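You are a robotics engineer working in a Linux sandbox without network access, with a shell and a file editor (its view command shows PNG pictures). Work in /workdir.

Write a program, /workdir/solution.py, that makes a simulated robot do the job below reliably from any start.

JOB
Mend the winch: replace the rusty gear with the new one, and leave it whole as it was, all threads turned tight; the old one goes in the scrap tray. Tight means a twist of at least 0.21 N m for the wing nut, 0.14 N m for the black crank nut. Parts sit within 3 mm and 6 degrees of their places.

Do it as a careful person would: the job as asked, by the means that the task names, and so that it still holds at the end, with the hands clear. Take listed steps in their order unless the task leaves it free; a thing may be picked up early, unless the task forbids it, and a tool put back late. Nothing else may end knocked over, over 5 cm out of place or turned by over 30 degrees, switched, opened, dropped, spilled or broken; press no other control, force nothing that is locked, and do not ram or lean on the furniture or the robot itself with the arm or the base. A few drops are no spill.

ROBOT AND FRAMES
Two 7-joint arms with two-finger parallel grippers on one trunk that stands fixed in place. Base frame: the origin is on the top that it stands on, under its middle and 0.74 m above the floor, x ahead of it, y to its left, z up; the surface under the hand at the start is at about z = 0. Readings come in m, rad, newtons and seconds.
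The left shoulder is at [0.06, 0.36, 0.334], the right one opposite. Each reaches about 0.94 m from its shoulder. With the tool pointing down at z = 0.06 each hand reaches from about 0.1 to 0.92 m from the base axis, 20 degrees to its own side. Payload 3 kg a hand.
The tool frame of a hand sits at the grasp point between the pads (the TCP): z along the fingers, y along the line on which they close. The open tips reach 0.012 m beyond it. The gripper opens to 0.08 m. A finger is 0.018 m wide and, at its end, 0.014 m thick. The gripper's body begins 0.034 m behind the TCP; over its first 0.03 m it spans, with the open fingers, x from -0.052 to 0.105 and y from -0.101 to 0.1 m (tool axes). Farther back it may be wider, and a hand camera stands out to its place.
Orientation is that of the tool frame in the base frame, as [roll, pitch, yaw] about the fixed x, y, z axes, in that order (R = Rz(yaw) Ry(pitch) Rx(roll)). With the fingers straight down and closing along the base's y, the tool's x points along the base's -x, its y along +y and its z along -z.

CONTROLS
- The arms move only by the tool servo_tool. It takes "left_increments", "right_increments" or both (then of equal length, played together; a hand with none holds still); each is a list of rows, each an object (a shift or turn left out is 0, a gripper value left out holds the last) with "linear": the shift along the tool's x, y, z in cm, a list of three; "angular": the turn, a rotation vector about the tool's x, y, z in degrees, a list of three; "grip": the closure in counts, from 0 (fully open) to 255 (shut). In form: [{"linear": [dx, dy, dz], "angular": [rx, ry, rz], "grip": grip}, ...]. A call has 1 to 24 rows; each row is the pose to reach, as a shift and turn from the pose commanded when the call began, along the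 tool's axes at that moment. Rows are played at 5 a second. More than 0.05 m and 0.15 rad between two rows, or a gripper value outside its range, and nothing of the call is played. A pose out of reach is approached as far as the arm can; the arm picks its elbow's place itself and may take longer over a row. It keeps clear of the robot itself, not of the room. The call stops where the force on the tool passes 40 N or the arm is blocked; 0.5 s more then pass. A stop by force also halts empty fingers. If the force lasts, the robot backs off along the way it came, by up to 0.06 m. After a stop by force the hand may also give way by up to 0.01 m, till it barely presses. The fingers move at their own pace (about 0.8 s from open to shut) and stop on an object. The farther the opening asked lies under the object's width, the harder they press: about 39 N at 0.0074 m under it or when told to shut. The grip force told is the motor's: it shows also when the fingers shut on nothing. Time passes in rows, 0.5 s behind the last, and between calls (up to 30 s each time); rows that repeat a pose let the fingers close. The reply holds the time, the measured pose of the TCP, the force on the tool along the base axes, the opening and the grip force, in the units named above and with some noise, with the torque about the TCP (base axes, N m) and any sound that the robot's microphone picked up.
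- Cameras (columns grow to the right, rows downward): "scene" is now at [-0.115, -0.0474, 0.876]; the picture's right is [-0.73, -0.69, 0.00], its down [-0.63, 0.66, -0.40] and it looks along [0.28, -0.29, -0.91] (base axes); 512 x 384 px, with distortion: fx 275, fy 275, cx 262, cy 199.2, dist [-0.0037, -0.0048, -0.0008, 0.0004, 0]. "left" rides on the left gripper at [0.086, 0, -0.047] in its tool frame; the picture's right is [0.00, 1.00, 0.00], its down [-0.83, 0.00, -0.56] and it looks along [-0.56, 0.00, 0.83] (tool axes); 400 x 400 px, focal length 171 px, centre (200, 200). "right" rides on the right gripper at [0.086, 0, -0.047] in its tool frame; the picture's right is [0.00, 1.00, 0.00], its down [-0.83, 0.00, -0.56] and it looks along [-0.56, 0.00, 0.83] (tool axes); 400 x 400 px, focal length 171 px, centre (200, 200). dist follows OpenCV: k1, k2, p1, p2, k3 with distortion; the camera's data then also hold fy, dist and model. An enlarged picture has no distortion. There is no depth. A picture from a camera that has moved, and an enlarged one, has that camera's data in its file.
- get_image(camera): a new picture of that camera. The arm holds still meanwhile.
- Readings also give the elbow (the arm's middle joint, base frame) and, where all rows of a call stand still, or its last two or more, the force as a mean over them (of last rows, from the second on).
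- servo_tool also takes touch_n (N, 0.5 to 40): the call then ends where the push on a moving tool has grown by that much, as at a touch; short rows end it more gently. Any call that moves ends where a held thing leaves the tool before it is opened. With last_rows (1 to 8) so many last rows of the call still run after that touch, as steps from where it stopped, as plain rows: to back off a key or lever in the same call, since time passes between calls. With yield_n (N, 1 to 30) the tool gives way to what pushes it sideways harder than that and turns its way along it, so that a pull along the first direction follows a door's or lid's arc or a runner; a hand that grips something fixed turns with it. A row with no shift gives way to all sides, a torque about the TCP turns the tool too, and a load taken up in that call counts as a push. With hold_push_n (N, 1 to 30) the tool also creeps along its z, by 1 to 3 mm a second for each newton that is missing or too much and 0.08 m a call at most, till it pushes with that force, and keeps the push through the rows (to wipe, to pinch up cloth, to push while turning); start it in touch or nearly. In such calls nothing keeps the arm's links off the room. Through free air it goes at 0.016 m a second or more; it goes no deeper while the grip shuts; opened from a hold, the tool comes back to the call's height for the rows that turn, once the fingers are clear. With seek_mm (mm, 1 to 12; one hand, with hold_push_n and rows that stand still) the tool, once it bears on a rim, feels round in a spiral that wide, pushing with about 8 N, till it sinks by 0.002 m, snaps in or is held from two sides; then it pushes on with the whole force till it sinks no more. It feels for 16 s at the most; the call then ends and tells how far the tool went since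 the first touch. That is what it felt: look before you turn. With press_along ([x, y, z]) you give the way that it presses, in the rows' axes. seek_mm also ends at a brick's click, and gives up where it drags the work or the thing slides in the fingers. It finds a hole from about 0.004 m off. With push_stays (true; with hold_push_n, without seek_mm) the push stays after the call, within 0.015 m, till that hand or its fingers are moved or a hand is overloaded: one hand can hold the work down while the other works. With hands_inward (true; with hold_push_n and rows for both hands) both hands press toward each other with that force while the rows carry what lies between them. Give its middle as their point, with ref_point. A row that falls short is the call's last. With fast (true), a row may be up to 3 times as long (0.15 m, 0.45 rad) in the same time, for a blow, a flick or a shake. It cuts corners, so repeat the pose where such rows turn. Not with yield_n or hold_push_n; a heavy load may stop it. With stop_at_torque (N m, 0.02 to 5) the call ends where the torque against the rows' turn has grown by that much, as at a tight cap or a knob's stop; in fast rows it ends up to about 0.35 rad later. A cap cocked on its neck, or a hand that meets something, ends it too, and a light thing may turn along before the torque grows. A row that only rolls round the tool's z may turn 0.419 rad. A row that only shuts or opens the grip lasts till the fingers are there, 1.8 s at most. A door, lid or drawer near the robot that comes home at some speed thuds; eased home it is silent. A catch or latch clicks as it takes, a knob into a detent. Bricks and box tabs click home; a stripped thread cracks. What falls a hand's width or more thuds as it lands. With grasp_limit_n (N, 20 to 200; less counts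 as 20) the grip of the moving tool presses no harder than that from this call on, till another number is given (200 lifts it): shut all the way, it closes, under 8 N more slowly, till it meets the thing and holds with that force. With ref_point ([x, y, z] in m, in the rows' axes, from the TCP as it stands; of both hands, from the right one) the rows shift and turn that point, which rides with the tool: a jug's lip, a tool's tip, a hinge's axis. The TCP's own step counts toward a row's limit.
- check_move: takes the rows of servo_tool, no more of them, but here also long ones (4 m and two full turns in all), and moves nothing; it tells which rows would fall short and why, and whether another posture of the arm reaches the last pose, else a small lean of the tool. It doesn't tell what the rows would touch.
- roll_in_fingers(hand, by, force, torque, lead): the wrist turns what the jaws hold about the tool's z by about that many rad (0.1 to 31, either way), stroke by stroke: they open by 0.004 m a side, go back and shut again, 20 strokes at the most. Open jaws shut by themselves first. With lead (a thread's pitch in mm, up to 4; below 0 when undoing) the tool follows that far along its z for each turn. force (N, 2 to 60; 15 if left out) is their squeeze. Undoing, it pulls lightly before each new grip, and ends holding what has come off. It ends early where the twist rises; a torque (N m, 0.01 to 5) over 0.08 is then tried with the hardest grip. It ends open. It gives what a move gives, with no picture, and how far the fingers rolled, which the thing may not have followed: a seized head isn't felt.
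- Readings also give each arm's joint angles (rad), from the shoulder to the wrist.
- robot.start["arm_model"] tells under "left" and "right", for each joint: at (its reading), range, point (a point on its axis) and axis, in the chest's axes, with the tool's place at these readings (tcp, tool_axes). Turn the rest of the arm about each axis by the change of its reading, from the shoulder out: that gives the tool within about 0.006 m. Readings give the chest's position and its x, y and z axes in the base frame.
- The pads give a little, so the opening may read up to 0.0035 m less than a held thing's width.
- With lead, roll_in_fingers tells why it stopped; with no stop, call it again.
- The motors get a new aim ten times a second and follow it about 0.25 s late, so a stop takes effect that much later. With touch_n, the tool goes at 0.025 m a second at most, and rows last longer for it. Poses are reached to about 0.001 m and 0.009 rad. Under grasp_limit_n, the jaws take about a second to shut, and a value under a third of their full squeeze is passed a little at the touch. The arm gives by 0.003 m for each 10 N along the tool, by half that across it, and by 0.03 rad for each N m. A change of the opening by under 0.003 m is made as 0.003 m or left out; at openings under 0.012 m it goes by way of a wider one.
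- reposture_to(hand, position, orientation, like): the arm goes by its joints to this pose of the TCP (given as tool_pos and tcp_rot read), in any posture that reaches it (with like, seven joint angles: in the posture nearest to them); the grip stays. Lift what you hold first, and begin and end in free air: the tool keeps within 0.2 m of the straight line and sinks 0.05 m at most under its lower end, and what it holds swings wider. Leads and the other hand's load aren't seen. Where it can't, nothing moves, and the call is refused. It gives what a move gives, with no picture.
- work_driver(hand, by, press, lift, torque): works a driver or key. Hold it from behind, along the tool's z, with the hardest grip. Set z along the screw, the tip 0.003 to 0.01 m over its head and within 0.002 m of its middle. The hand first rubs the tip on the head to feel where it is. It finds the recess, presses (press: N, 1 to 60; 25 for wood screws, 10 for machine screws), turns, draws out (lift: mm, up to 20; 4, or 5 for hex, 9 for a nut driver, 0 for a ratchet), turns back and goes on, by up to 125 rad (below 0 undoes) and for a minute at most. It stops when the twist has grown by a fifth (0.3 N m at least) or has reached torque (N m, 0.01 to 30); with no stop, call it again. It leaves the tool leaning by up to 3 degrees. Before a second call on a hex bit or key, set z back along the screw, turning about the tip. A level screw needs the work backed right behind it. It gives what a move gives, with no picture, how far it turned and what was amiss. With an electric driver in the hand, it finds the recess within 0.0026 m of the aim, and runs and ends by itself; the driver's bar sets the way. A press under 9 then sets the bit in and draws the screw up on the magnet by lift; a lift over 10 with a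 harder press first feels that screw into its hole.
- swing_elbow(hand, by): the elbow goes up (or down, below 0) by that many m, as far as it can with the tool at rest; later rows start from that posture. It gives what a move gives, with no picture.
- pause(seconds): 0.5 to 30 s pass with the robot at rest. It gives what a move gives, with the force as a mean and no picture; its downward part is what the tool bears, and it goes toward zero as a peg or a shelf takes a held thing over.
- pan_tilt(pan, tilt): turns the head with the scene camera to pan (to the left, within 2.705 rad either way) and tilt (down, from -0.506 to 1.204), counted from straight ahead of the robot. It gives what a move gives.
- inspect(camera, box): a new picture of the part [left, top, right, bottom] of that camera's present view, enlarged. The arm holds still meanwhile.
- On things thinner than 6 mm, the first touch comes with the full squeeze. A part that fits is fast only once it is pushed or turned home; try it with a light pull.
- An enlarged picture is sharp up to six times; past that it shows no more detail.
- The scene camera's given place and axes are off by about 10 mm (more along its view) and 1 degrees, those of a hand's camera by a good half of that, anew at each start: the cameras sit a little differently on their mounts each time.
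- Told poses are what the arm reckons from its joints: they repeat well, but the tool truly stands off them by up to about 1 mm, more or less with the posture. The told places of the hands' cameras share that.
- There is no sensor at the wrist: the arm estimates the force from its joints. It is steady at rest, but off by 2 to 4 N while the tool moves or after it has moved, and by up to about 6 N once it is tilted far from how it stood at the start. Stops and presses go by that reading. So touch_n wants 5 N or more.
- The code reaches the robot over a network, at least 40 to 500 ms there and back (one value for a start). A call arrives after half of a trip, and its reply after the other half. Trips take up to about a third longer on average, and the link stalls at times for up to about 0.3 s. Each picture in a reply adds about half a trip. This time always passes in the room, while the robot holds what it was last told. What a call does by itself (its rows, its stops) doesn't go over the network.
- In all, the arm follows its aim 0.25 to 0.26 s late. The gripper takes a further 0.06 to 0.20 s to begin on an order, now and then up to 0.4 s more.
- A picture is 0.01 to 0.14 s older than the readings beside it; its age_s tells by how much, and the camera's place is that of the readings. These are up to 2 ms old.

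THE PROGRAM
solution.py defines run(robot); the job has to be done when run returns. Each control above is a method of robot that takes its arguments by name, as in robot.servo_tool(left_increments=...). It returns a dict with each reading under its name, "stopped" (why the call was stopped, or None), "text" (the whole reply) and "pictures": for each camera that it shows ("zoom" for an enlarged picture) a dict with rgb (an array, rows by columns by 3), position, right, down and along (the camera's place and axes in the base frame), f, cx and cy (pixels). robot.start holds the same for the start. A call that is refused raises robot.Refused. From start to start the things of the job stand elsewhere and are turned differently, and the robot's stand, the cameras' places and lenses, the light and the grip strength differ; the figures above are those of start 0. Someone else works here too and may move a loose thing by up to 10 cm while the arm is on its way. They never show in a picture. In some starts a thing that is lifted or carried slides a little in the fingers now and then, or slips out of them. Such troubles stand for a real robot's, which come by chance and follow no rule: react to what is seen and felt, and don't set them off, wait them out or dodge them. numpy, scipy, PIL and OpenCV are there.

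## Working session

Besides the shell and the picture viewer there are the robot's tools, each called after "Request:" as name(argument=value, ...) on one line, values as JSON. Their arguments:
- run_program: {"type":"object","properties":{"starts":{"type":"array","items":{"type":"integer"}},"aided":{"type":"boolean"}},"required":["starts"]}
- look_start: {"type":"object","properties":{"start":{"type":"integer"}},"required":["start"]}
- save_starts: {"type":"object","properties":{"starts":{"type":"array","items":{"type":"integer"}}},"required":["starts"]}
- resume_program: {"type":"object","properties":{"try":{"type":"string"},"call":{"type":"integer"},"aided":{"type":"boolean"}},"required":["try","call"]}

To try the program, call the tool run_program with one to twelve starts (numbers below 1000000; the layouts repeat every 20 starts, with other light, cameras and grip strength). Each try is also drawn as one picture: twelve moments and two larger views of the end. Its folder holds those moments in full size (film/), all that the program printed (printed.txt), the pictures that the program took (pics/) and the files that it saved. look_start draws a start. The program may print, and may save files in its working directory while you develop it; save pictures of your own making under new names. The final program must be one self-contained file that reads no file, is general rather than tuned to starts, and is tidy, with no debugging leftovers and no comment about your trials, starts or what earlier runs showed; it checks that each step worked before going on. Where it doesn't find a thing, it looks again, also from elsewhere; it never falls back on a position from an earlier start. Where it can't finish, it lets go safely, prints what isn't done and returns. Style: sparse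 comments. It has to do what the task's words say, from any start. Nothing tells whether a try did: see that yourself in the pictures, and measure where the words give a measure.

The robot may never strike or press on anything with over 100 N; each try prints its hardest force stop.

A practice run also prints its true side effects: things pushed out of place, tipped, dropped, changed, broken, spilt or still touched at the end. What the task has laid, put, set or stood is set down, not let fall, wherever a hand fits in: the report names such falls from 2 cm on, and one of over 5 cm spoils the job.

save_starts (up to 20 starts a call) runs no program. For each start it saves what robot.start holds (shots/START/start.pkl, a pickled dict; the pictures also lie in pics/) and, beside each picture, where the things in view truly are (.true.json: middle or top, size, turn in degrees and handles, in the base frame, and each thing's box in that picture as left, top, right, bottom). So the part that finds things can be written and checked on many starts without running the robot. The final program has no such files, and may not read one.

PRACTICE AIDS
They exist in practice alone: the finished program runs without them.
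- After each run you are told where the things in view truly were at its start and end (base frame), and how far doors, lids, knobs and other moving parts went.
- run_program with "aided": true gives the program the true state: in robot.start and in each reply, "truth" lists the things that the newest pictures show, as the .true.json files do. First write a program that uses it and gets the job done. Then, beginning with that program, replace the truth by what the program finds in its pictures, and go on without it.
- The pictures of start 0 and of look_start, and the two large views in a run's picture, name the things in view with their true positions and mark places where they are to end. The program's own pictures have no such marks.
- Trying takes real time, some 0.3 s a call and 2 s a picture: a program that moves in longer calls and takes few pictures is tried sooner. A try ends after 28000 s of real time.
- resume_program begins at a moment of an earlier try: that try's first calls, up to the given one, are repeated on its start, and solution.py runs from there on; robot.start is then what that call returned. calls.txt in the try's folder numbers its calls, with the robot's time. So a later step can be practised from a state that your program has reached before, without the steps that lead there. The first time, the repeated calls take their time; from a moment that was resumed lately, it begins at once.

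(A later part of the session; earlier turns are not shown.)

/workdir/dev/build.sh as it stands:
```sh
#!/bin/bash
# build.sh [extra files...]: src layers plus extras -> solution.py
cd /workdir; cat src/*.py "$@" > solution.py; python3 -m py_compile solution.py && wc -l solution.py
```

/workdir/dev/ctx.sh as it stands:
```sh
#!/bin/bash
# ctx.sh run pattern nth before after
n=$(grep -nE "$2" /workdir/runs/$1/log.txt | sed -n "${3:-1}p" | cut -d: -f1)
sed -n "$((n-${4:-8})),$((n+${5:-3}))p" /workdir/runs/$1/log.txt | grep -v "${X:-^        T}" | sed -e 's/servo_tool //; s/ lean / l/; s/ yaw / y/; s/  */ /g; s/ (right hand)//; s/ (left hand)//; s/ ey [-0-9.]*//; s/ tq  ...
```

View /workdir/runs/085_start337/film.png

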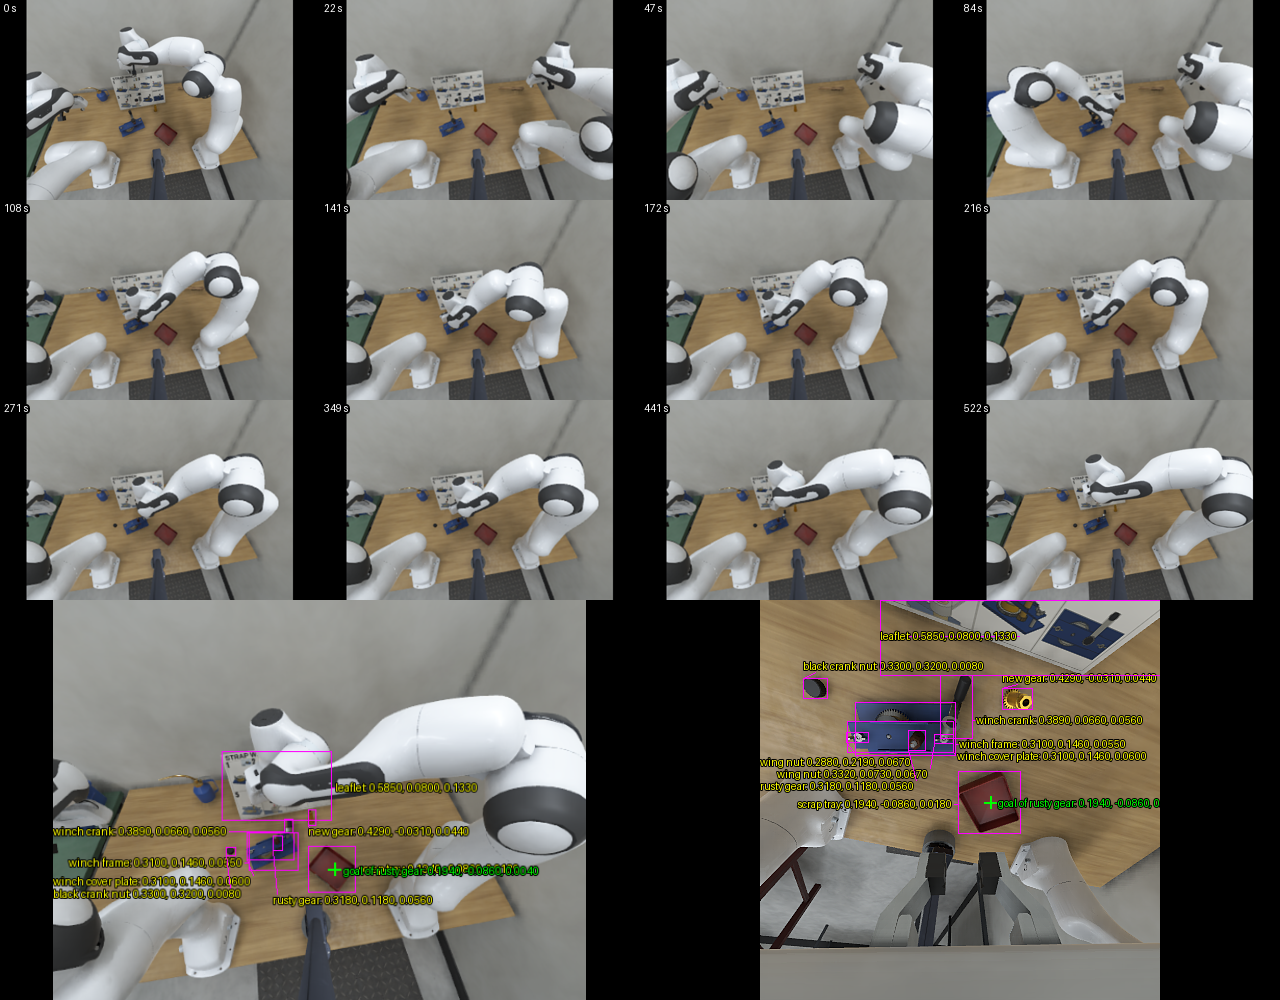

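View /workdir/runs/085_start338/film.png

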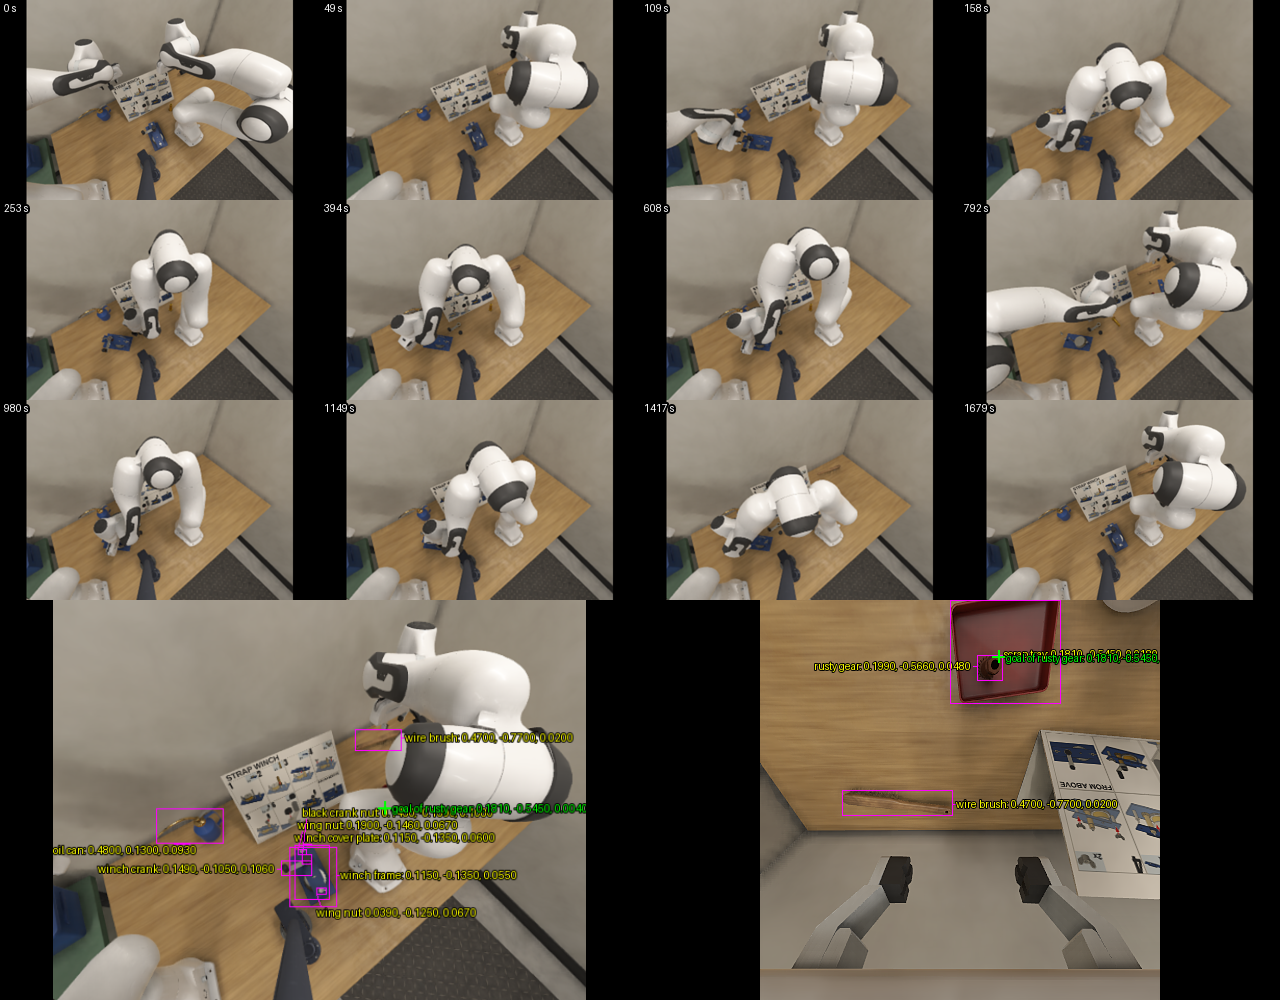

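```bash
cd /workdir && dev/build.sh dev/log.py
```

```text
2216 solution.py
```

Request:
run_program(starts=[328,337,338], aided=true)

```text
start 328: the program ran to its end; ended at 1329 s after 757 calls; force stops 0; side effects: none; picture: runs/086_start328/film.png
truly, at the start (base frame, m): winch frame middle [0.316, -0.208, 0.055], turned -95.0 degrees; new gear middle [0.185, -0.333, 0.044], turned 71.0 degrees; winch cover plate middle [0.316, -0.207, 0.06], turned -95.0 degrees; winch crank middle [0.349, -0.239, 0.106], turned -95.0 degrees; wing nut middle [0.322, -0.132, 0.067], turned -95.0 degrees; wing nut middle [0.309, -0.283, 0.067], turned -95.0 degrees; black crank nut middle [0.313, -0.236, 0.108], turned -95.0 degrees; rusty gear middle [0.314, -0.236, 0.056], turned -95.0 degrees; winch scrap top [0.367, -0.605, 0.004], turned -118.0 degrees; scrap tray middle [0.367, -0.605, 0.018], turned -118.0 degrees; oil can middle [0.58, 0.18, 0.093], turned -75.0 degrees; leaflet middle [0.528, -0.206, 0.133], turned -90.0 degrees; wire brush middle [0.57, -0.72, 0.02], turned -98.0 degrees
truly, at the end (base frame, m): winch frame middle [0.316, -0.207, 0.055], turned -95.0 degrees; new gear middle [0.313, -0.236, 0.056], turned 86.0 degrees; winch cover plate middle [0.316, -0.207, 0.06], turned -95.0 degrees; winch crank middle [0.348, -0.239, 0.106], turned -95.0 degrees; wing nut middle [0.309, -0.283, 0.067], turned -65.0 degrees; black crank nut middle [0.313, -0.236, 0.108], turned -80.0 degrees; rusty gear middle [0.369, -0.605, 0.048], turned 152.0 degrees; winch scrap top [0.367, -0.605, 0.004], turned -118.0 degrees; scrap tray middle [0.367, -0.605, 0.018], turned -118.0 degrees; oil can middle [0.58, 0.18, 0.093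], turned -75.0 degrees; wire brush middle [0.57, -0.72, 0.02], turned -98.0 degrees
The wing nut is tight: 0.52 N m.
The wing nut is tight: 0.47 N m.
The black nut is tight: 0.47 N m.
The winch is mended.
steps 17

start 337: the program ran to its end; ended at 1307 s after 703 calls; force stops 0; side effects: none; picture: runs/086_start337/film.png
truly, at the start (base frame, m): winch frame middle [0.297, 0.178, 0.055], turned -73.0 degrees; new gear middle [0.429, -0.031, 0.044], turned 134.0 degrees; winch cover plate middle [0.297, 0.178, 0.06], turned -73.0 degrees; winch crank middle [0.339, 0.161, 0.106], turned -73.0 degrees; wing nut middle [0.274, 0.251, 0.067], turned -73.0 degrees; black crank nut middle [0.305, 0.151, 0.108], turned -73.0 degrees; winch scrap top [0.194, -0.086, 0.004], turned -137.0 degrees; leaflet middle [0.585, 0.08, 0.133], turned -86.0 degrees; oil can middle [0.63, 0.48, 0.093], turned -75.0 degrees
truly, at the end (base frame, m): winch frame middle [0.298, 0.176, 0.055], turned -73.0 degrees; new gear middle [0.306, 0.148, 0.056], turned 109.0 degrees; winch cover plate middle [0.298, 0.176, 0.06], turned -73.0 degrees; winch crank middle [0.339, 0.159, 0.106], turned -72.0 degrees; wing nut middle [0.276, 0.249, 0.067], turned -6.0 degrees; wing nut middle [0.32, 0.103, 0.067], turned -27.0 degrees; black crank nut middle [0.306, 0.148, 0.108], turned -71.0 degrees; rusty gear middle [0.183, -0.075, 0.048], turned -46.0 degrees; winch scrap top [0.194, -0.086, 0.004], turned -137.0 degrees; wire brush middle [0.62, -0.42, 0.02], turned -98.0 degrees
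The wing nut is tight: 0.51 N m.
The wing nut is tight: 0.66 N m.
The black nut is tight: 0.58 N m.
The winch is mended.
steps 17

start 338: the program ran to its end; ended at 1548 s after 881 calls; force stops 1, the hardest at 90 N; side effects: none; picture: runs/086_start338/film.png
truly, at the start (base frame, m): winch frame middle [0.121, -0.142, 0.055], turned -10.0 degrees; new gear middle [0.236, -0.359, 0.044], turned 143.0 degrees; winch cover plate middle [0.121, -0.142, 0.06], turned -10.0 degrees; winch crank middle [0.156, -0.113, 0.106], turned -10.0 degrees; wing nut middle [0.047, -0.128, 0.067], turned -10.0 degrees; wing nut middle [0.196, -0.156, 0.067], turned -10.0 degrees; black crank nut middle [0.15, -0.147, 0.108], turned -10.0 degrees; rusty gear middle [0.15, -0.147, 0.056], turned -10.0 degrees; winch scrap top [0.181, -0.545, 0.004], turned -83.0 degrees; oil can middle [0.48, 0.13, 0.093], turned -75.0 degrees; leaflet middle [0.413, -0.246, 0.133], turned -95.0 degrees; scrap tray middle [0.181, -0.545, 0.018], turned -83.0 degrees
truly, at the end (base frame, m): winch frame middle [0.118, -0.135, 0.055], turned -8.0 degrees; new gear middle [0.146, -0.14, 0.056], turned -6.0 degrees; winch cover plate middle [0.118, -0.135, 0.06], turned -8.0 degrees; winch crank middle [0.151, -0.105, 0.106], turned -8.0 degrees; wing nut middle [0.043, -0.125, 0.067], turned 122.0 degrees; wing nut middle [0.193, -0.146, 0.067], turned 107.0 degrees; black crank nut middle [0.146, -0.139, 0.108], turned -7.0 degrees; rusty gear middle [0.198, -0.566, 0.048], turned 97.0 degrees; winch scrap top [0.181, -0.545, 0.004], turned -83.0 degrees; scrap tray middle [0.181, -0.545, 0.018], turned -83.0 degrees; wire brush middle [0.47, -0.77, 0.02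], turned -98.0 degrees; oil can middle [0.48, 0.13, 0.093], turned -75.0 degrees
Trying again: the cover plate slipped out of the fingers
Trying again: the cover plate slipped out of the fingers
The wing nut is tight: 0.44 N m.
The wing nut is tight: 0.74 N m.
Trying again: the right arm met something on its way
Trying again: the crank is not where it was
The black nut is tight: 0.47 N m.
The winch is mended.
steps 17
```

```bash
cd /workdir && ls src dev && wc -l src/*.py && X=NOTHING dev/ctx.sh 086_start338 'met something' 1 25 10
```

```text
dev:
base.py
brief.sh
build.sh
ctx.sh
final_a.py
geo.py
late.sh
lay.py
lib.py
log.py
mont.py
resume.py
shapes_param.py
show.sh
st.py
sum.sh
surv.py
x_cal.py
x_drop.py
x_esc.py
x_fault.py
x_hull.py
x_reach.py
x_read.py
x_rep.py
x_survey.py
x_twist.py

src:
10_geometry.py
20_shapes.py
30_vision.py
35_colour.py
40_arm.py
50_things.py
60_eyes.py
70_hands.py
80_job.py
   185 src/10_geometry.py
    84 src/20_shapes.py
   249 src/30_vision.py
    80 src/35_colour.py
   266 src/40_arm.py
   228 src/50_things.py
   180 src/60_eyes.py
   306 src/70_hands.py
   425 src/80_job.py
  2003 total
 #715 right=1 t1267 [296.1 160.1 81.9] y146.0 l0.1 f[ 1. -1. 0.] w 13.9 q3 -0.19 q2 0.48
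 #716 right=3 t1269 [295.5 160.1 81.7] y140.3 l0.3 f[-1. -4. 3.] w 10.6 q3 -0.23 q2 0.49
 > twist wing nut
 #718 right=1 t1271 [296.3 160.2 82.3] y139.0 l0.3 f[ 3. -2. -0.] w 21.1 q3 -0.24 q2 0.49
 twist 0.00 at -33
 #720 right=1 t1273 [296.3 160.2 82.3] y139.0 l0.3 f[ 3. -1. -1.] w 14.1 q3 -0.24 q2 0.49
 #721 right=2 t1274 [295.9 159.9 82.3] y133.5 l0.4 f[-0. -4. 2.] w 12.8 q3 -0.25 q2 0.49
 > twist wing nut
 #723 right=1 t1277 [295.8 160.0 82.3] y133.7 l0.4 f[ 1. -0. 2.] w 20.7 q3 -0.25 q2 0.49
 twist 0.74 at -40
 #725 right=1 t1279 [296.3 160.5 112.4] y132.3 l0.1 f[ 2. -1. 1.] w 20.7 q3 -0.27 q2 0.42
!! The wing nut is tight: 0.74 N m.
== step 14 put_on crank after call 725
 > choose crank 
 plan ('right', '[0.0 0.0 18.5] y0.0 l0.0', '[264.4 126.2 83.5] yaw 48.2 lean 0.0')
 > grasp right crank 
 #726 right=1 t1280 [296.3 160.4 135.6] y132.3 l0.1 f[1. 0. 0.] w 20.7 q3 -0.28 q2 0.37
 #727 right=1 t1281 [296.5 160.4 139.8] y132.3 l0.1 f[ 1. 0. -1.] w 20.7 q3 -0.28 q2 0.36
 #728 right=18 t1285 [269.9 -80.3 134.7] y-0.7 l0.2 f[0. 1. 2.] w 44.7 q3 -0.55 q2 -0.19
 #730 inspect camer=right box=[164, 104, 318, 258]
 T wing nut [0.192, 0.049, 0.067] y176.0 t0 z0.058 & [0.296, 0.16, 0.067] y162.0 t0 z0.058
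 match n440 [270.6 -80.4 0.0] y-0.6 l0.0 q 0.79 (0.3s)
 #731 right=1 t1287 [270.1 -80.1 134.7] y-0.5 l0.1 f[0. 1. 2.] w 44.7 q3 -0.55 q2 -0.18
 #732 right=4 t1289 [271.4 -78.8 59.3] y-0.5 l0.2 f[ 1. -0. 2.] w 44.7 q3 -0.40 q2 0.17 STOP row 4:  limit at 90 N 
 T winch crank [0.256, -0.101, 0.024] y5.0 t0 z0.0
!! Trying again: the right arm met something on its way
 > recover
 #733 right=1 t1290 [271.5 -78.8 59.3] y-0.5 l0.2 f[ 0. -0. 2.] w 50.6 q3 -0.40 q2 0.17
 #734 right=4 t1291 [271.4 -79.0 155.6] y-0.3 l0.4 f[ 1. 0. -2.] w 50.6 q3 -0.59 q2 -0.27
 #735 right=1 t1292 [271.6 -78.9 154.7] y-0.3 l0.3 f[ 1. -1. 0.] w 50.6 q3 -0.58 q2 -0.26
 > choose crank 
 plan ('right', '[0.0 0.0 18.5] y0.0 l0.0', '[264.4 126.2 83.5] yaw 48.2 lean 0.0')
 > grasp right crank 
 #736 right=1 t1293 [270.5 -80.8 135.0] y-0.7 l0.3 f[ 1. -1. 1.] w 44.7 q3 -0.59 q2 -0.19
 #738 inspect camer=right box=[165, 104, 320, 259]
 match n440 [262.7 -84.4 0.0] y15.5 l0.0 q 0.12 (0.2s)
```

```bash
cd /workdir && cat src/10_geometry.py src/40_arm.py
```

```text
"""Mends the winch: takes it apart, swaps the gear and puts it together again.

Things are found by fitting edge models to the hand cameras' pictures. Poses are 4 x 4 matrices in the base frame.
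"""
import contextlib
import functools
import itertools
import math

import cv2
import numpy as np
from scipy.optimize import least_squares
from scipy.spatial.transform import Rotation

PI = math.pi
X, Y, Z = np.eye(3)


def wrap(a, period=2 * PI):
    return (a + period / 2) % period - period / 2


def norm(v):
    return float(np.linalg.norm(v))


def unit(v):
    return v / (np.linalg.norm(v, axis=-1, keepdims=True) + 1e-12)


def turn(vector):
    return Rotation.from_rotvec(vector).as_matrix()


def turn_vector(R):
    return Rotation.from_matrix(R).as_rotvec()


def pose(p=(0, 0, 0), R=None):
    T = np.eye(4)
    T[:3, 3] = p
    if R is not None:
        T[:3, :3] = R
    return T


def level(p, yaw=0.0):
    return pose(p, turn(yaw * Z))


def inverse(T):
    return pose(-T[:3, :3].T @ T[:3, 3], T[:3, :3].T)


def apply(T, points):
    return np.asarray(points, float) @ T[:3, :3].T + T[:3, 3]


def moved(T, shift):
    return pose(T[:3, 3] + shift, T[:3, :3])


def heading(T):
    return math.atan2(T[1, 0] - T[0, 1], T[0, 0] + T[1, 1])


def lean(T):
    return math.acos(np.clip(T[2, 2], -1, 1))


def mismatch(a, b):
    """How far two poses are apart, in m."""
    off = inverse(a) @ b
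    return max(norm(off[:3, 3]), 0.08 * norm(turn_vector(off[:3, :3])))


def centre(points):
    return (points.min(0) + points.max(0)) / 2


def circle(count):
    a = (np.arange(count) + 0.5) * 2 * PI / count
    return np.c_[np.cos(a), np.sin(a), np.zeros(count)]


class Shape:
    """Edge samples, round walls and convex solids of a rigid thing, in metres."""

    def __init__(self, spacing=0.002, roughness=0.00025):
        self.spacing, self.roughness = spacing, roughness
        self.edges = np.zeros((0, 4, 3))  # point, tangent, normals of the two faces
        self.blunt = np.zeros(0, bool)  # such edges show only in the outline
        self.walls, self.solids = [], []

    def edge(self, points, tangent, first, second):
        block = np.stack(np.broadcast_arrays(points, tangent, first, second), 1)
        self.edges = np.concatenate([self.edges, block])
        self.blunt = np.r_[self.blunt, np.zeros(len(block), bool)]
        return self

    def rounded(self):
        self.blunt[:] = True
        return self

    def line(self, a, b, first, second):
        count = max(1, int(norm(b - a) / self.spacing + 0.3))
        steps = (np.arange(count)[:, None] + 0.5) / count
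        return self.edge(a + steps * (b - a), unit(b - a), first, second)

    def ring(self, x, y, radius, z, face=Z, outer=False):
        out = circle(max(12, int(2 * PI * radius / self.spacing)))
        return self.edge([x, y, z] + radius * out, np.cross(Z, out), face, out if outer else face)

    def outline(self, corners, z, face=Z):
        corners = np.c_[corners, np.full(len(corners), z)]
        for a, b in zip(corners, np.roll(corners, -1, 0)):
            self.line(a, b, face, face)
        return self

    def prism(self, corners, low, high, edges='top foot sides'):
        corners = np.c_[corners, np.zeros(len(corners))]
        nexts = np.roll(corners, -1, 0)
        outs = unit(np.cross(nexts - corners, Z))
        for a, b, out, before in zip(corners, nexts, outs, np.roll(outs, 1, 0)):
            if 'top' in edges:
                self.line(a + high * Z, b + high * Z, Z, out)
            if 'foot' in edges:
                self.line(a + low * Z, b + low * Z, -Z, out)
            if 'sides' in edges:
                self.line(a + low * Z, a + high * Z, before, out)
        planes = np.r_[np.c_[outs, -(outs * corners).sum(1)], [[0, 0, 1, -high], [0, 0, -1, low]]]
        self.solids.append((planes, np.r_[corners + low * Z, corners + high * Z]))
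        return self

    def box(self, x0, x1, y0, y1, low, high, edges='top foot sides'):
        return self.prism(np.array([[x0, y0], [x1, y0], [x1, y1], [x0, y1]]), low, high, edges)

    def cylinder(self, x, y, radius, low, high, edges='top foot sides'):
        if 'top' in edges:
            self.ring(x, y, radius, high, Z, True)
        if 'foot' in edges:
            self.ring(x, y, radius, low, -Z, True)
        if 'sides' in edges:
            self.walls.append((np.array([x, y, low]), np.array([x, y, high]), radius))
        return self.prism([x, y] + radius * circle(16)[:, :2], low, high, '')

    def add(self, other, T=np.eye(4)):
        edges = other.edges @ T[:3, :3].T
        edges[:, 0] += T[:3, 3]
        self.edges, self.blunt = np.concatenate([self.edges, edges]), np.r_[self.blunt, other.blunt]
        self.walls += [(apply(T, a), apply(T, b), radius) for a, b, radius in other.walls]
        self.solids += [(planes @ inverse(T), apply(T, hull)) for planes, hull in other.solids]
        return self

    def corners(self):
        return np.concatenate([hull for _, hull in self.solids])

    def hides(self, points, eye):
        hidden = np.zeros(len(points), bool)
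        for planes, _ in self.solids:
            start = points @ planes[:, :3].T + planes[:, 3] + 0.0003
            slope = planes[:, :3] @ eye + planes[:, 3] + 0.0003 - start
            cross = -start / np.where(abs(slope) < 1e-12, 1e-12, slope)
            enter = np.where(slope < 0, cross, 0).max(1).clip(0)
            leave = np.where(slope >= 0, cross, 1).min(1).clip(None, 1)
            hidden |= enter < leave
        return hidden

    def seen_from(self, eye):
        """Points and tangents of the edges and outlines that are visible from eye."""
        sight = unit(eye - self.edges[:, 0])
        facing = np.einsum('ni,nki->nk', sight, self.edges[:, 2:]) > 0.03
        found = [self.edges[facing.any(1) & ~(self.blunt & facing.all(1)), :2]]
        for a, b, radius in self.walls:
            axis = unit(b - a)
            across = eye - a - axis * (axis @ (eye - a))
            if norm(across) > 2 * radius:
                c = radius / norm(across)
                count = max(1, int(norm(b - a) / self.spacing + 0.3))
                middle = a + (np.arange(count)[:, None] + 0.5) / count * (b - a) + radius * c * unit(across)
                side = radius * math.sqrt(1 - c * c) * np.cross(axis, unit(across))
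                found += [np.stack(np.broadcast_arrays(middle + s * side, axis), 1) for s in (-1, 1)]
        found = np.concatenate(found)
        found = found[~self.hides(found[:, 0], eye)]
        return found[:, 0], found[:, 1]


FLIP = pose(R=np.diag([-1.0, 1.0, -1.0]))
HIGH = 0.33  # the fingers pass over everything on the bench
WRIST = 2.0  # how far the wrist is turned from its middle, rad
# The hand's underside in the tool's axes: its bar, the pieces before and behind that, and the camera; then the wrist.
STRIPS = ((np.linspace(-0.022, 0.022, 5), 0.1, -0.031), ((-0.033, 0.033), 0.1, -0.075), ((-0.053, -0.038), 0.04, -0.042),
          ((0.05,), 0.025, -0.065), ((0.07, 0.088, 0.106), 0.025, -0.048))
BODY = np.array([[x, y, z] for xs, half, z in STRIPS for x in xs for y in np.linspace(-half, half, round(half / 0.00625) + 1)]
                + [*0.065 * circle(12) - 0.13 * Z, *0.075 * circle(12) - 0.2 * Z, *0.075 * circle(12) - 0.28 * Z])


class Setback(Exception):
    """A step went wrong in a way that a new look and try may mend."""


class Stuck(Exception):
    """The job can't go on."""


class NoWay(Stuck):
    """No move was found for what is wanted."""


def hand(p, yaw):
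    return level(p, yaw) @ FLIP


def leaning(yaw, tilt, shallow):
    """The hand leaning on the origin, its tips as low as if it stood upright; if shallow, they reach less far past it."""
    sine = math.sin(tilt)
    shift = [-0.012 * sine * abs(sine) * shallow, 0, 0.012 * (1 - math.cos(tilt)) - 0.009 * abs(sine)]
    return hand(0 * Z, yaw) @ pose(shift, turn(tilt * Y))


def hand_yaw(T):
    return np.arctan2(-T[..., 1, 0] - T[..., 0, 1], T[..., 1, 1] - T[..., 0, 0])


def fingertips(width):
    return np.array([[x, side * (width / 2 + y), z] for x in (-0.009, 0.009) for side in (-1, 1)
                     for y, z in ((0, 0.012), (0.014, 0.012), (0.025, -0.018))])


class Arm:
    def __init__(self, robot, side):
        self.robot, self.side = robot, side
        self.sign = 1 if side == 'right' else -1
        self.shoulder = np.array(robot.start['arm_model'][side]['point'][0]) * [1, 1, 0]
        self.read(robot.start)
        self.goal = self.at
        picture = robot.start['pictures'][side]
        self.mount = Mount(inverse(self.at) @ camera_pose(picture))
        self.lens = picture['f'], picture['cx']
        self.home = self.station(0.34, -0.15)
        self.held, self.held_width = None, 0.0  # the part in the fingers
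        self.bumps = 0

    def read(self, reply):
        def get(name):
            return np.array(reply['%s_%s' % (self.side, name)], float)

        self.at = pose(get('tool_pos'), Rotation.from_euler('xyz', get('tcp_rot')).as_matrix())
        self.force, self.twist = get('ft_force'), get('wrist_torque')[2]
        self.width, self.joints = float(get('width')), get('joint angles')
        return reply

    def radius(self, p):
        return np.linalg.norm((p - self.shoulder)[..., :2], axis=-1)

    def bearing(self, p):
        return np.arctan2(p[..., 1] - self.shoulder[1], p[..., 0] - self.shoulder[0])

    def inward(self, T):
        return self.sign * self.bearing(T[:3, 3])

    def around(self, radius, bearing, z):
        return self.shoulder + [radius * math.cos(bearing), radius * math.sin(bearing), z]

    def middle(self, p):
        """The yaw at which the wrist is in the middle of its range."""
        return self.bearing(p) + self.sign * PI / 4

    def wrist(self, T):
        return wrap(hand_yaw(T) - self.middle(T[..., :3, 3]))

    def over(self, p, wrist=0.0):
        return hand(p, self.middle(p) + wrist)

    def station(self, radius, inward):
        return self.over(self.around(radius, self.sign * inward, HIGH))

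    def crowding(self, p):
        """How far (m) places lie outside the zone in which this hand works with ease."""
        other = np.linalg.norm((p - self.shoulder * [1, -1, 0])[..., :2], axis=-1)
        gaps = 0.31 - self.radius(p), self.radius(p) - 0.74, 0.265 - other, 0.2 - np.linalg.norm(p[..., :2], axis=-1)
        return np.maximum(gaps, 0).sum(0)

    def strain(self, T):
        """How hard poses are for the arm. A leaning hand bends the wrist, and rolls it if it leans aside."""
        p, way = T[..., :3, 3], T[..., :3, 2]
        out = unit((p - self.shoulder) * [1, 1, 0])
        bend = 1.85 * (self.radius(p) - 0.33) + 3 * (p[..., 2] - 0.03) - 1.6 * (way * out).sum(-1)
        aside = np.cross(out, way)[..., 2]
        wrist = abs(self.wrist(T) + 0.7 * np.arctan2(aside, np.maximum(bend, 0.2)))
        rim = (T[..., :2, :] @ np.array([[0, 0.1, -0.04, 1], [0, -0.1, -0.04, 1], [0.1, 0, -0.05, 1]]).T).swapaxes(-1, -2)
        column = np.linalg.norm(np.stack([rim[..., 0], abs(rim[..., 1])], -1) - abs(self.shoulder[:2]), axis=-1).min(-1)
        excess = np.maximum([0.2 * (wrist - WRIST), 0.15 * (0.6 * abs(aside) - bend - 0.2), 3 * (0.115 - column)], 0)
        return self.crowding(p - 0.2 * way) + excess.sum(0)

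    def rows(self, poses, widths=None):
        rows, last = [], np.zeros(3)
        for k, T in enumerate(poses):
            step = inverse(self.goal) @ T
            vector = turn_vector(step[:3, :3])
            if norm(last) > 2 and vector @ last < 0:
                vector = vector - 2 * PI * unit(vector)
            last = vector
            rows.append({'linear': (step[:3, 3] * 100).tolist(), 'angular': np.degrees(vector).tolist()})
            if widths and widths.get(k) is not None:
                rows[-1]['grip'] = int(round(np.clip(255 * (1 - widths[k] / 0.08), 0, 255)))
        return {self.side + '_increments': rows}

    def reaches(self, poses):
        return 'fall short' not in self.robot.check_move(**self.rows(poses))['text']

    def play(self, poses, widths=None, **options):
        """One call of up to 24 poses; widths maps a row to the opening asked there. Tells why it stopped."""
        start = self.goal
        stopped = self.read(self.robot.servo_tool(**self.rows(poses, widths), **options))['stopped']
        self.goal = self.at if stopped else poses[-1]
        if stopped and "row's line" in stopped:
            way = unit(poses[-1][:3, 3] - start[:3, 3])
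            self.goal = moved(poses[-1], way * (way @ (self.at[:3, 3] - poses[-1][:3, 3])))
        if self.held and self.width < 0.4 * self.held_width:
            part, self.held = self.held, None
            part.pose, part.lost = self.at @ part.in_hand, True
            raise Setback('the %s slipped out of the fingers' % part.name)
        return stopped

    def line(self, start, end, count=40):
        """Poses on a straight way that keeps off the shoulder and never winds the wrist past its stops."""
        a, b = start[:3, 3], end[:3, 3]
        wrists = [self.wrist(T) for T in (start, end)]
        leans = [turn_vector(hand(0 * Z, hand_yaw(T))[:3, :3].T @ T[:3, :3]) for T in (start, end)]
        length, poses = norm((b - a)[:2]), []
        for t in np.linspace(0, 1, count + 1):
            p = a + t * (b - a)
            nearest = min(self.radius(a) + t * length / 2, self.radius(b) + (1 - t) * length / 2, 0.32)
            p = self.around(max(self.radius(p), nearest), self.bearing(p), p[2])
            wrist, tilt = (first + t * (last - first) for first, last in (wrists, leans))
            poses.append(self.over(p, wrist) @ pose(R=turn(tilt)))
        return np.array(poses)

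    def follow(self, poses, step=0.03, swing=0.13, width=None, **options):
        """Plays a way, cut into rows of that length; tells why it stopped."""
        poses = [self.goal] + list(poses)
        moves = [(b[:3, 3] - a[:3, 3], turn_vector(b[:3, :3] @ a[:3, :3].T)) for a, b in zip(poses, poses[1:])]
        cost = np.cumsum([0] + [max(norm(shift) / step, norm(vector) / swing, 1e-6) for shift, vector in moves])
        count, rows = math.ceil(cost[-1]), []
        for place in np.interp(np.arange(1, count + 1) / count * cost[-1], cost, range(len(cost))):
            k = min(int(place), len(moves) - 1)
            shift, vector = ((place - k) * part for part in moves[k])
            rows.append(pose(poses[k][:3, 3] + shift, turn(vector) @ poses[k][:3, :3]))
        for k in range(0, count, 24):
            stopped = self.play(rows[k:k + 24], {0: width}, **options)
            if stopped:
                return stopped
        return None

    def miss(self, target):
        return mismatch(target, self.at)

    def resting(self):
        return self.miss(self.home) < 0.02

    def run_through(self, poses, within=0.003, **options):
        """A way through free air that has to arrive; else the hand goes back."""
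        start = self.goal
        if self.follow(poses, **options):
            self.bumps += 1
            raise (Setback if self.bumps < 5 else Stuck)('the %s arm met something on its way' % self.side)
        for _ in range(2):
            if within < self.miss(poses[-1]) < 0.03:
                self.goal = self.at
                self.follow(poses[-1:])
        if self.miss(poses[-1]) > 0.003:
            self.goal = self.at
        if self.miss(poses[-1]) > within:
            self.follow([start, *poses[:np.argmin([self.miss(T) for T in poses])]][::-1])
            self.goal = self.at
            raise Setback('the %s arm fell short' % self.side)

    def move(self, target, within=0.003, **options):
        self.run_through(self.line(self.goal, target), within, **options)

    def rise(self, z):
        if self.goal[2, 3] < z - 0.01:
            self.straighten()
        if self.goal[2, 3] < z - 0.001:
            self.run_through([moved(self.goal, (z - self.goal[2, 3]) * Z)], 0.01)

    def retreat(self, z):
        """Goes up as far toward that height as the arm can, and from there upright to where it moves freely."""
        self.straighten()
        self.follow([moved(self.goal, (z - self.goal[2, 3]) * Z)])
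        self.goal, p = self.at, self.at[:3, 3]
        self.move(self.over(self.around(np.clip(self.radius(p), 0.28, 0.76), self.bearing(p), z), self.wrist(self.at)), 0.01)

    def lower(self, target, force=6):
        """Goes slowly down until the push grows by force; tells how far over the target it ended."""
        self.goal = moved(self.goal, (self.at - self.goal)[2, 3] * Z)
        if not self.follow([moved(target, max((self.goal - target)[2, 3] - 0.003, 0) * Z), target], 0.0035, touch_n=force):
            self.goal = moved(target, (self.at - target)[:3, 3] * [1, 1, 0])  # a slow descent shows the aim's drift
        return (self.at - target)[2, 3]

    def pull(self, height, force):
        """Goes slowly up; tells whether nothing held the hand back."""
        target = moved(self.goal, height * Z)
        return not self.follow([target], 0.005, touch_n=force) and self.force[2] > -force

    def jaws(self, width):
        self.play([self.goal], {0: width})

    def grips(self, width):
        """Tells whether the shut fingers have something of up to that width between them."""
        self.held_width = self.width
        return 0.001 < self.width < width + 0.0035

    def let_go(self, gap):
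        part, self.held = self.held, None
        if part:
            part.pose = self.at @ part.in_hand
        self.jaws(self.width + gap)

    def rest(self):
        self.read(self.robot.pause(seconds=0.5))

    def swing(self, by):
        self.read(self.robot.swing_elbow(hand=self.side, by=by))

    def straighten(self):
        """Brings an elbow that has drifted sideways back up; a shoulder at its stop is eased off it first."""
        if abs(math.sin(self.joints[1]) * math.sin(self.joints[2])) > 0.18 and not self.twisted():
            if abs(self.joints[0]) > 2.8:
                self.follow([moved(self.goal, 0.004 * unit((self.goal[:3, 3] - self.shoulder) * [1, 1, 0]))])
            self.swing(0.2)

    def twisted(self):
        """Tells whether the shoulder has wound half round, which swings the elbow wide on the way outward."""
        return abs(self.joints[2]) > 1.7

    def look(self, points=None, margin=0.01):
        """A picture from the hand, enlarged round the points."""
        self.rest()
        if points is None:
            return View(self.robot.get_image(camera=self.side)['pictures'][self.side], self.mount, self.width, self.at[:3, 3])
        f, half = self.lens
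        c = apply(inverse(self.at @ self.mount.true()), points)
        depth = np.maximum(c[:, 2:], 0.03)
        uv, pad = f * c[:, :2] / depth + half, f * margin / depth
        low, high = (uv - pad).min(0).clip(0, 2 * half), (uv + pad).max(0).clip(0, 2 * half)
        size = int(np.clip((high - low).max(), half / 3, 2 * half))
        corner = ((low + high - size) / 2).clip(0, 2 * half - size).astype(int)
        reply = self.robot.inspect(camera=self.side, box=corner.tolist() + (corner + size).tolist())
        return View(reply['pictures']['zoom'], self.mount, self.width, self.at[:3, 3])
```

```bash
cd /workdir && grep -n "crank" runs/086_start338/printed.txt | grep " T " | head -20; X=NOTHING dev/ctx.sh 086_start338 'met something' 1 0 40 | tail -32; cat src/20_shapes.py
```

```text
 #738 inspect camer=right box=[165, 104, 320, 259]
 match n440 [262.7 -84.4 0.0] y15.5 l0.0 q 0.12 (0.2s)
 match n440 [258.6 -104.5 0.0] y5.8 l0.0 q 0.16 (0.3s)
!! Trying again: the crank is not where it was
 > recover
 > find crank
 #739 right=14 t1299 [270.0 -80.1 200.3] y98.4 l0.1 f[ 1. -0. 0.] w 44.7 q3 -0.81 q2 -0.51
 #740 swing_elbow hand=right by=0.2 t1300 [269.7 -80.2 199.8] y98.2 l0.0 f[1. 0. 1.] w 44.7 q3 -0.50 q2 -0.42
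 > on_seat right crank
 > guesses right crank 0.1200
 #742 inspect camer=right box=[75, 0, 326, 251]
 #744 inspect camer=right box=[123, 74, 278, 229]
 match n440 [259.6 -135.1 -0.0] y5.4 l0.0 q 0.86 (0.5s)
 match n440 [268.6 -135.6 15.2] y-3.7 l88.7 q 0.23 (0.6s)
 match n440 [275.9 -135.1 12.8] y6.6 l60.5 q 0.27 (0.5s)
 match n440 [265.2 -135.5 7.3] y6.1 l27.0 q 0.33 (0.6s)
 match n440 [253.5 -136.0 7.3] y-3.6 l25.9 q 0.36 (0.5s)
 match n440 [256.0 -137.0 12.8] y1.7 l54.3 q 0.26 (0.6s)
 match n440 [355.8 -56.6 15.2] y155.6 l90.9 q 0.24 (0.5s)
 #745 swing_elbow hand=right by=0.2 t1307 [269.8 -80.2 199.8] y98.2 l0.0 f[0. 1. 0.] w 44.7 q3 -0.14 q2 -0.38
 #746 right=14 t1311 [269.8 -80.0 200.0] y-164.3 l0.2 f[ 2. -0. 0.] w 44.7 q3 -0.44 q2 -0.41
 > on_seat right crank
 > second_look right crank 
 #748 inspect camer=right box=[156, 114, 262, 220]
 match n440 [259.5 -135.1 -0.0] y5.1 l0.0 q 0.79 (0.3s)
 match n440 [259.7 -135.1 0.0] y5.2 l0.7 q 0.80 (0.9s)
 second 0.78 [259.5 -135.1 -0.0] y5.1 l0.0
 > choose crank 
 #749 check_move right=22 every row is in reach
 plan ('right', '[0.0 0.0 18.5] y0.0 l0.0', '[264.4 126.2 83.5] yaw 48.2 lean 0.0')
 > grasp right crank 
 #750 right=24 t1319 [260.6 -130.6 134.3] y19.8 l0.2 f[ 2. -0. -1.] w 44.7 q3 0.07 q2 -0.29


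# The winch's axes: x from the drum to the spindle, y toward the crank's handle, z up.
STUD, SPINDLE, DRUM, PIN_TOP = 0.076, 0.029, -0.025, 0.109
UPRIGHT = pose(R=np.array([X, Z, -Y]).T)
SIDEWAYS = pose(R=np.array([Y, Z, X]).T)


def hexagon(flat):
    return circle(6)[:, :2] * flat / math.cos(PI / 6)


def frame_shape():
    s = Shape(0.003).box(-0.0952, 0.0952, -0.0501, 0.0501, 0.0068, 0.0092).rounded()
    s.box(-0.094, 0.094, -0.049, 0.049, 0, 0.007, '')
    s.spacing = 0.002
    for x in (-STUD, STUD):
        s.cylinder(x, 0, 0.007, 0.009, 0.054, 'top sides').cylinder(x, 0, 0.0029, 0.054, 0.066, 'sides')
    s.cylinder(DRUM, 0, 0.041, 0.012, 0.024, '').cylinder(DRUM, 0, 0.034, 0.024, 0.0521, 'top')
    s.cylinder(SPINDLE, 0, 0.009, 0.009, 0.012, 'top').cylinder(SPINDLE, 0, 0.0044, 0.012, 0.1, 'sides')
    return s.cylinder(SPINDLE, 0, 0.004, 0.1, 0.109, 'sides')


def plate_shape():
    s = Shape().box(-0.092, 0.092, -0.023, 0.023, 0, 0.004)
    s.box(-0.0498, 0.0498, 0.0234, 0.0258, 0, 0.0116).box(-0.0498, 0.0498, -0.0258, -0.0234, 0, 0.0116)
    for x, radius in ((-STUD, 0.0033), (STUD, 0.0033), (DRUM, 0.0049), (SPINDLE, 0.0117)):
        s.ring(x, 0, radius, 0.004).ring(x, 0, radius, 0, -Z)
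    return s


def gear_shape():
    s = Shape(0.0015).cylinder(0, 0, 0.0135, 0, 0.012, '').cylinder(0, 0, 0.011, 0.012, 0.0715)
    s.prism(hexagon(0.0085), 0.0715, 0.087, 'top sides')
    return s.ring(0, 0, 0.005, 0.087).ring(0, 0, 0.005, 0, -Z)


def knob_shape():
    s = Shape(0.0015, 0.0005).cylinder(0, 0, 0.0148, 0, 0.0148, 'foot sides')
    return s.ring(0, 0, 0.0133, 0.016).ring(0, 0, 0.004, 0, -Z)


def handle_shape():
    return Shape(0.0015).cylinder(0, 0.075, 0.0102, 0.01, 0.046, 'sides')


def crank_shape():
    s = Shape(0.0015).box(-0.0089, 0.0089, 0.012, 0.085, 0.0003, 0.004, 'top foot').rounded()
    return s.cylinder(0, 0, 0.0155, 0, 0.016).outline(hexagon(0.0087), 0.016).outline(hexagon(0.0087), 0, -Z)


def wing_shape():
    s = Shape(0.001).cylinder(0, 0, 0.0075, 0, 0.01).ring(0, 0, 0.0033, 0.01).ring(0, 0, 0.0033, 0, -Z)
    profile = np.array([[7.5, 3.3], [16, 9.3], [16.5, 17], [14.8, 18.7], [10.3, 18.8], [6.2, 10]]) / 1000
    blade = Shape(0.001).prism(profile, -0.0016, 0.0016, 'top foot')
    return s.add(blade, UPRIGHT).add(blade, level(0 * Z, PI) @ UPRIGHT)


def tray_shape():
    arcs = circle(12)[:, :2]
    outer, inner = (np.sign(arcs) * [0.0635, 0.0482] + radius * arcs for radius in (0.0119, 0.0099))
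    s = Shape(0.004, 0.001).prism(outer, 0.003, 0.0345, 'top foot').rounded().outline(inner, 0.0345)
    s.solids.clear()
    for x, y in ((-0.075, -0.06), (0.073, 0.058)):
        s.box(x, x + 0.002, -0.054, 0.054, 0, 0.0345, '').box(-0.069, 0.069, y, y + 0.002, 0, 0.0345, '')
    return s.prism(outer, 0, 0.004, '')


def finger_shape(width):
    """The clear edges of both fingers in the tool's axes; lengths in mm from the pad's face."""
    lines = (((9, 1, 10.1), (9, 13, 10.1)), ((9, 9.5, -4), (9, 9.5, 9)), ((9, 14.35, -4), (9, 14.35, 9)),
             ((-9, 1, -4.75), (-9, 7, -4.75)), ((-9, 0.25, -4.5), (-9, 0.25, 1)), ((-8, 8, -5.5), (8, 8, -5.5)),
             ((9, 15.9, -5.5), (9, 23.6, -17.5)), ((-9, 8, -5.5), (-9, 15.7, -17.5)))
    blocks = (((0.3, -4.7), (14.3, -4.7), (14.3, 10), (0.3, 10)),
              ((20, -34), (26.5, -34), (26.5, -22), (15.8, -5.5), (8.1, -5.5)))
    s = Shape(0.001)
    for side in (-1, 1):
        for ends in lines:
            a, b = (np.array(ends) / 1000 + width / 2 * Y - 0.0008 * Z) * [1, side, 1]
            s.line(a, b, X, X)
        for corners in blocks:
            corners = (np.array(corners) / 1000 + [width / 2, -0.0005]) * [side, 1]
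            s.add(Shape().prism(corners[::side], -0.009, 0.009, ''), SIDEWAYS)
    return s.box(-0.052, 0.052, -0.1, 0.1, -0.036, -0.034, '')
```

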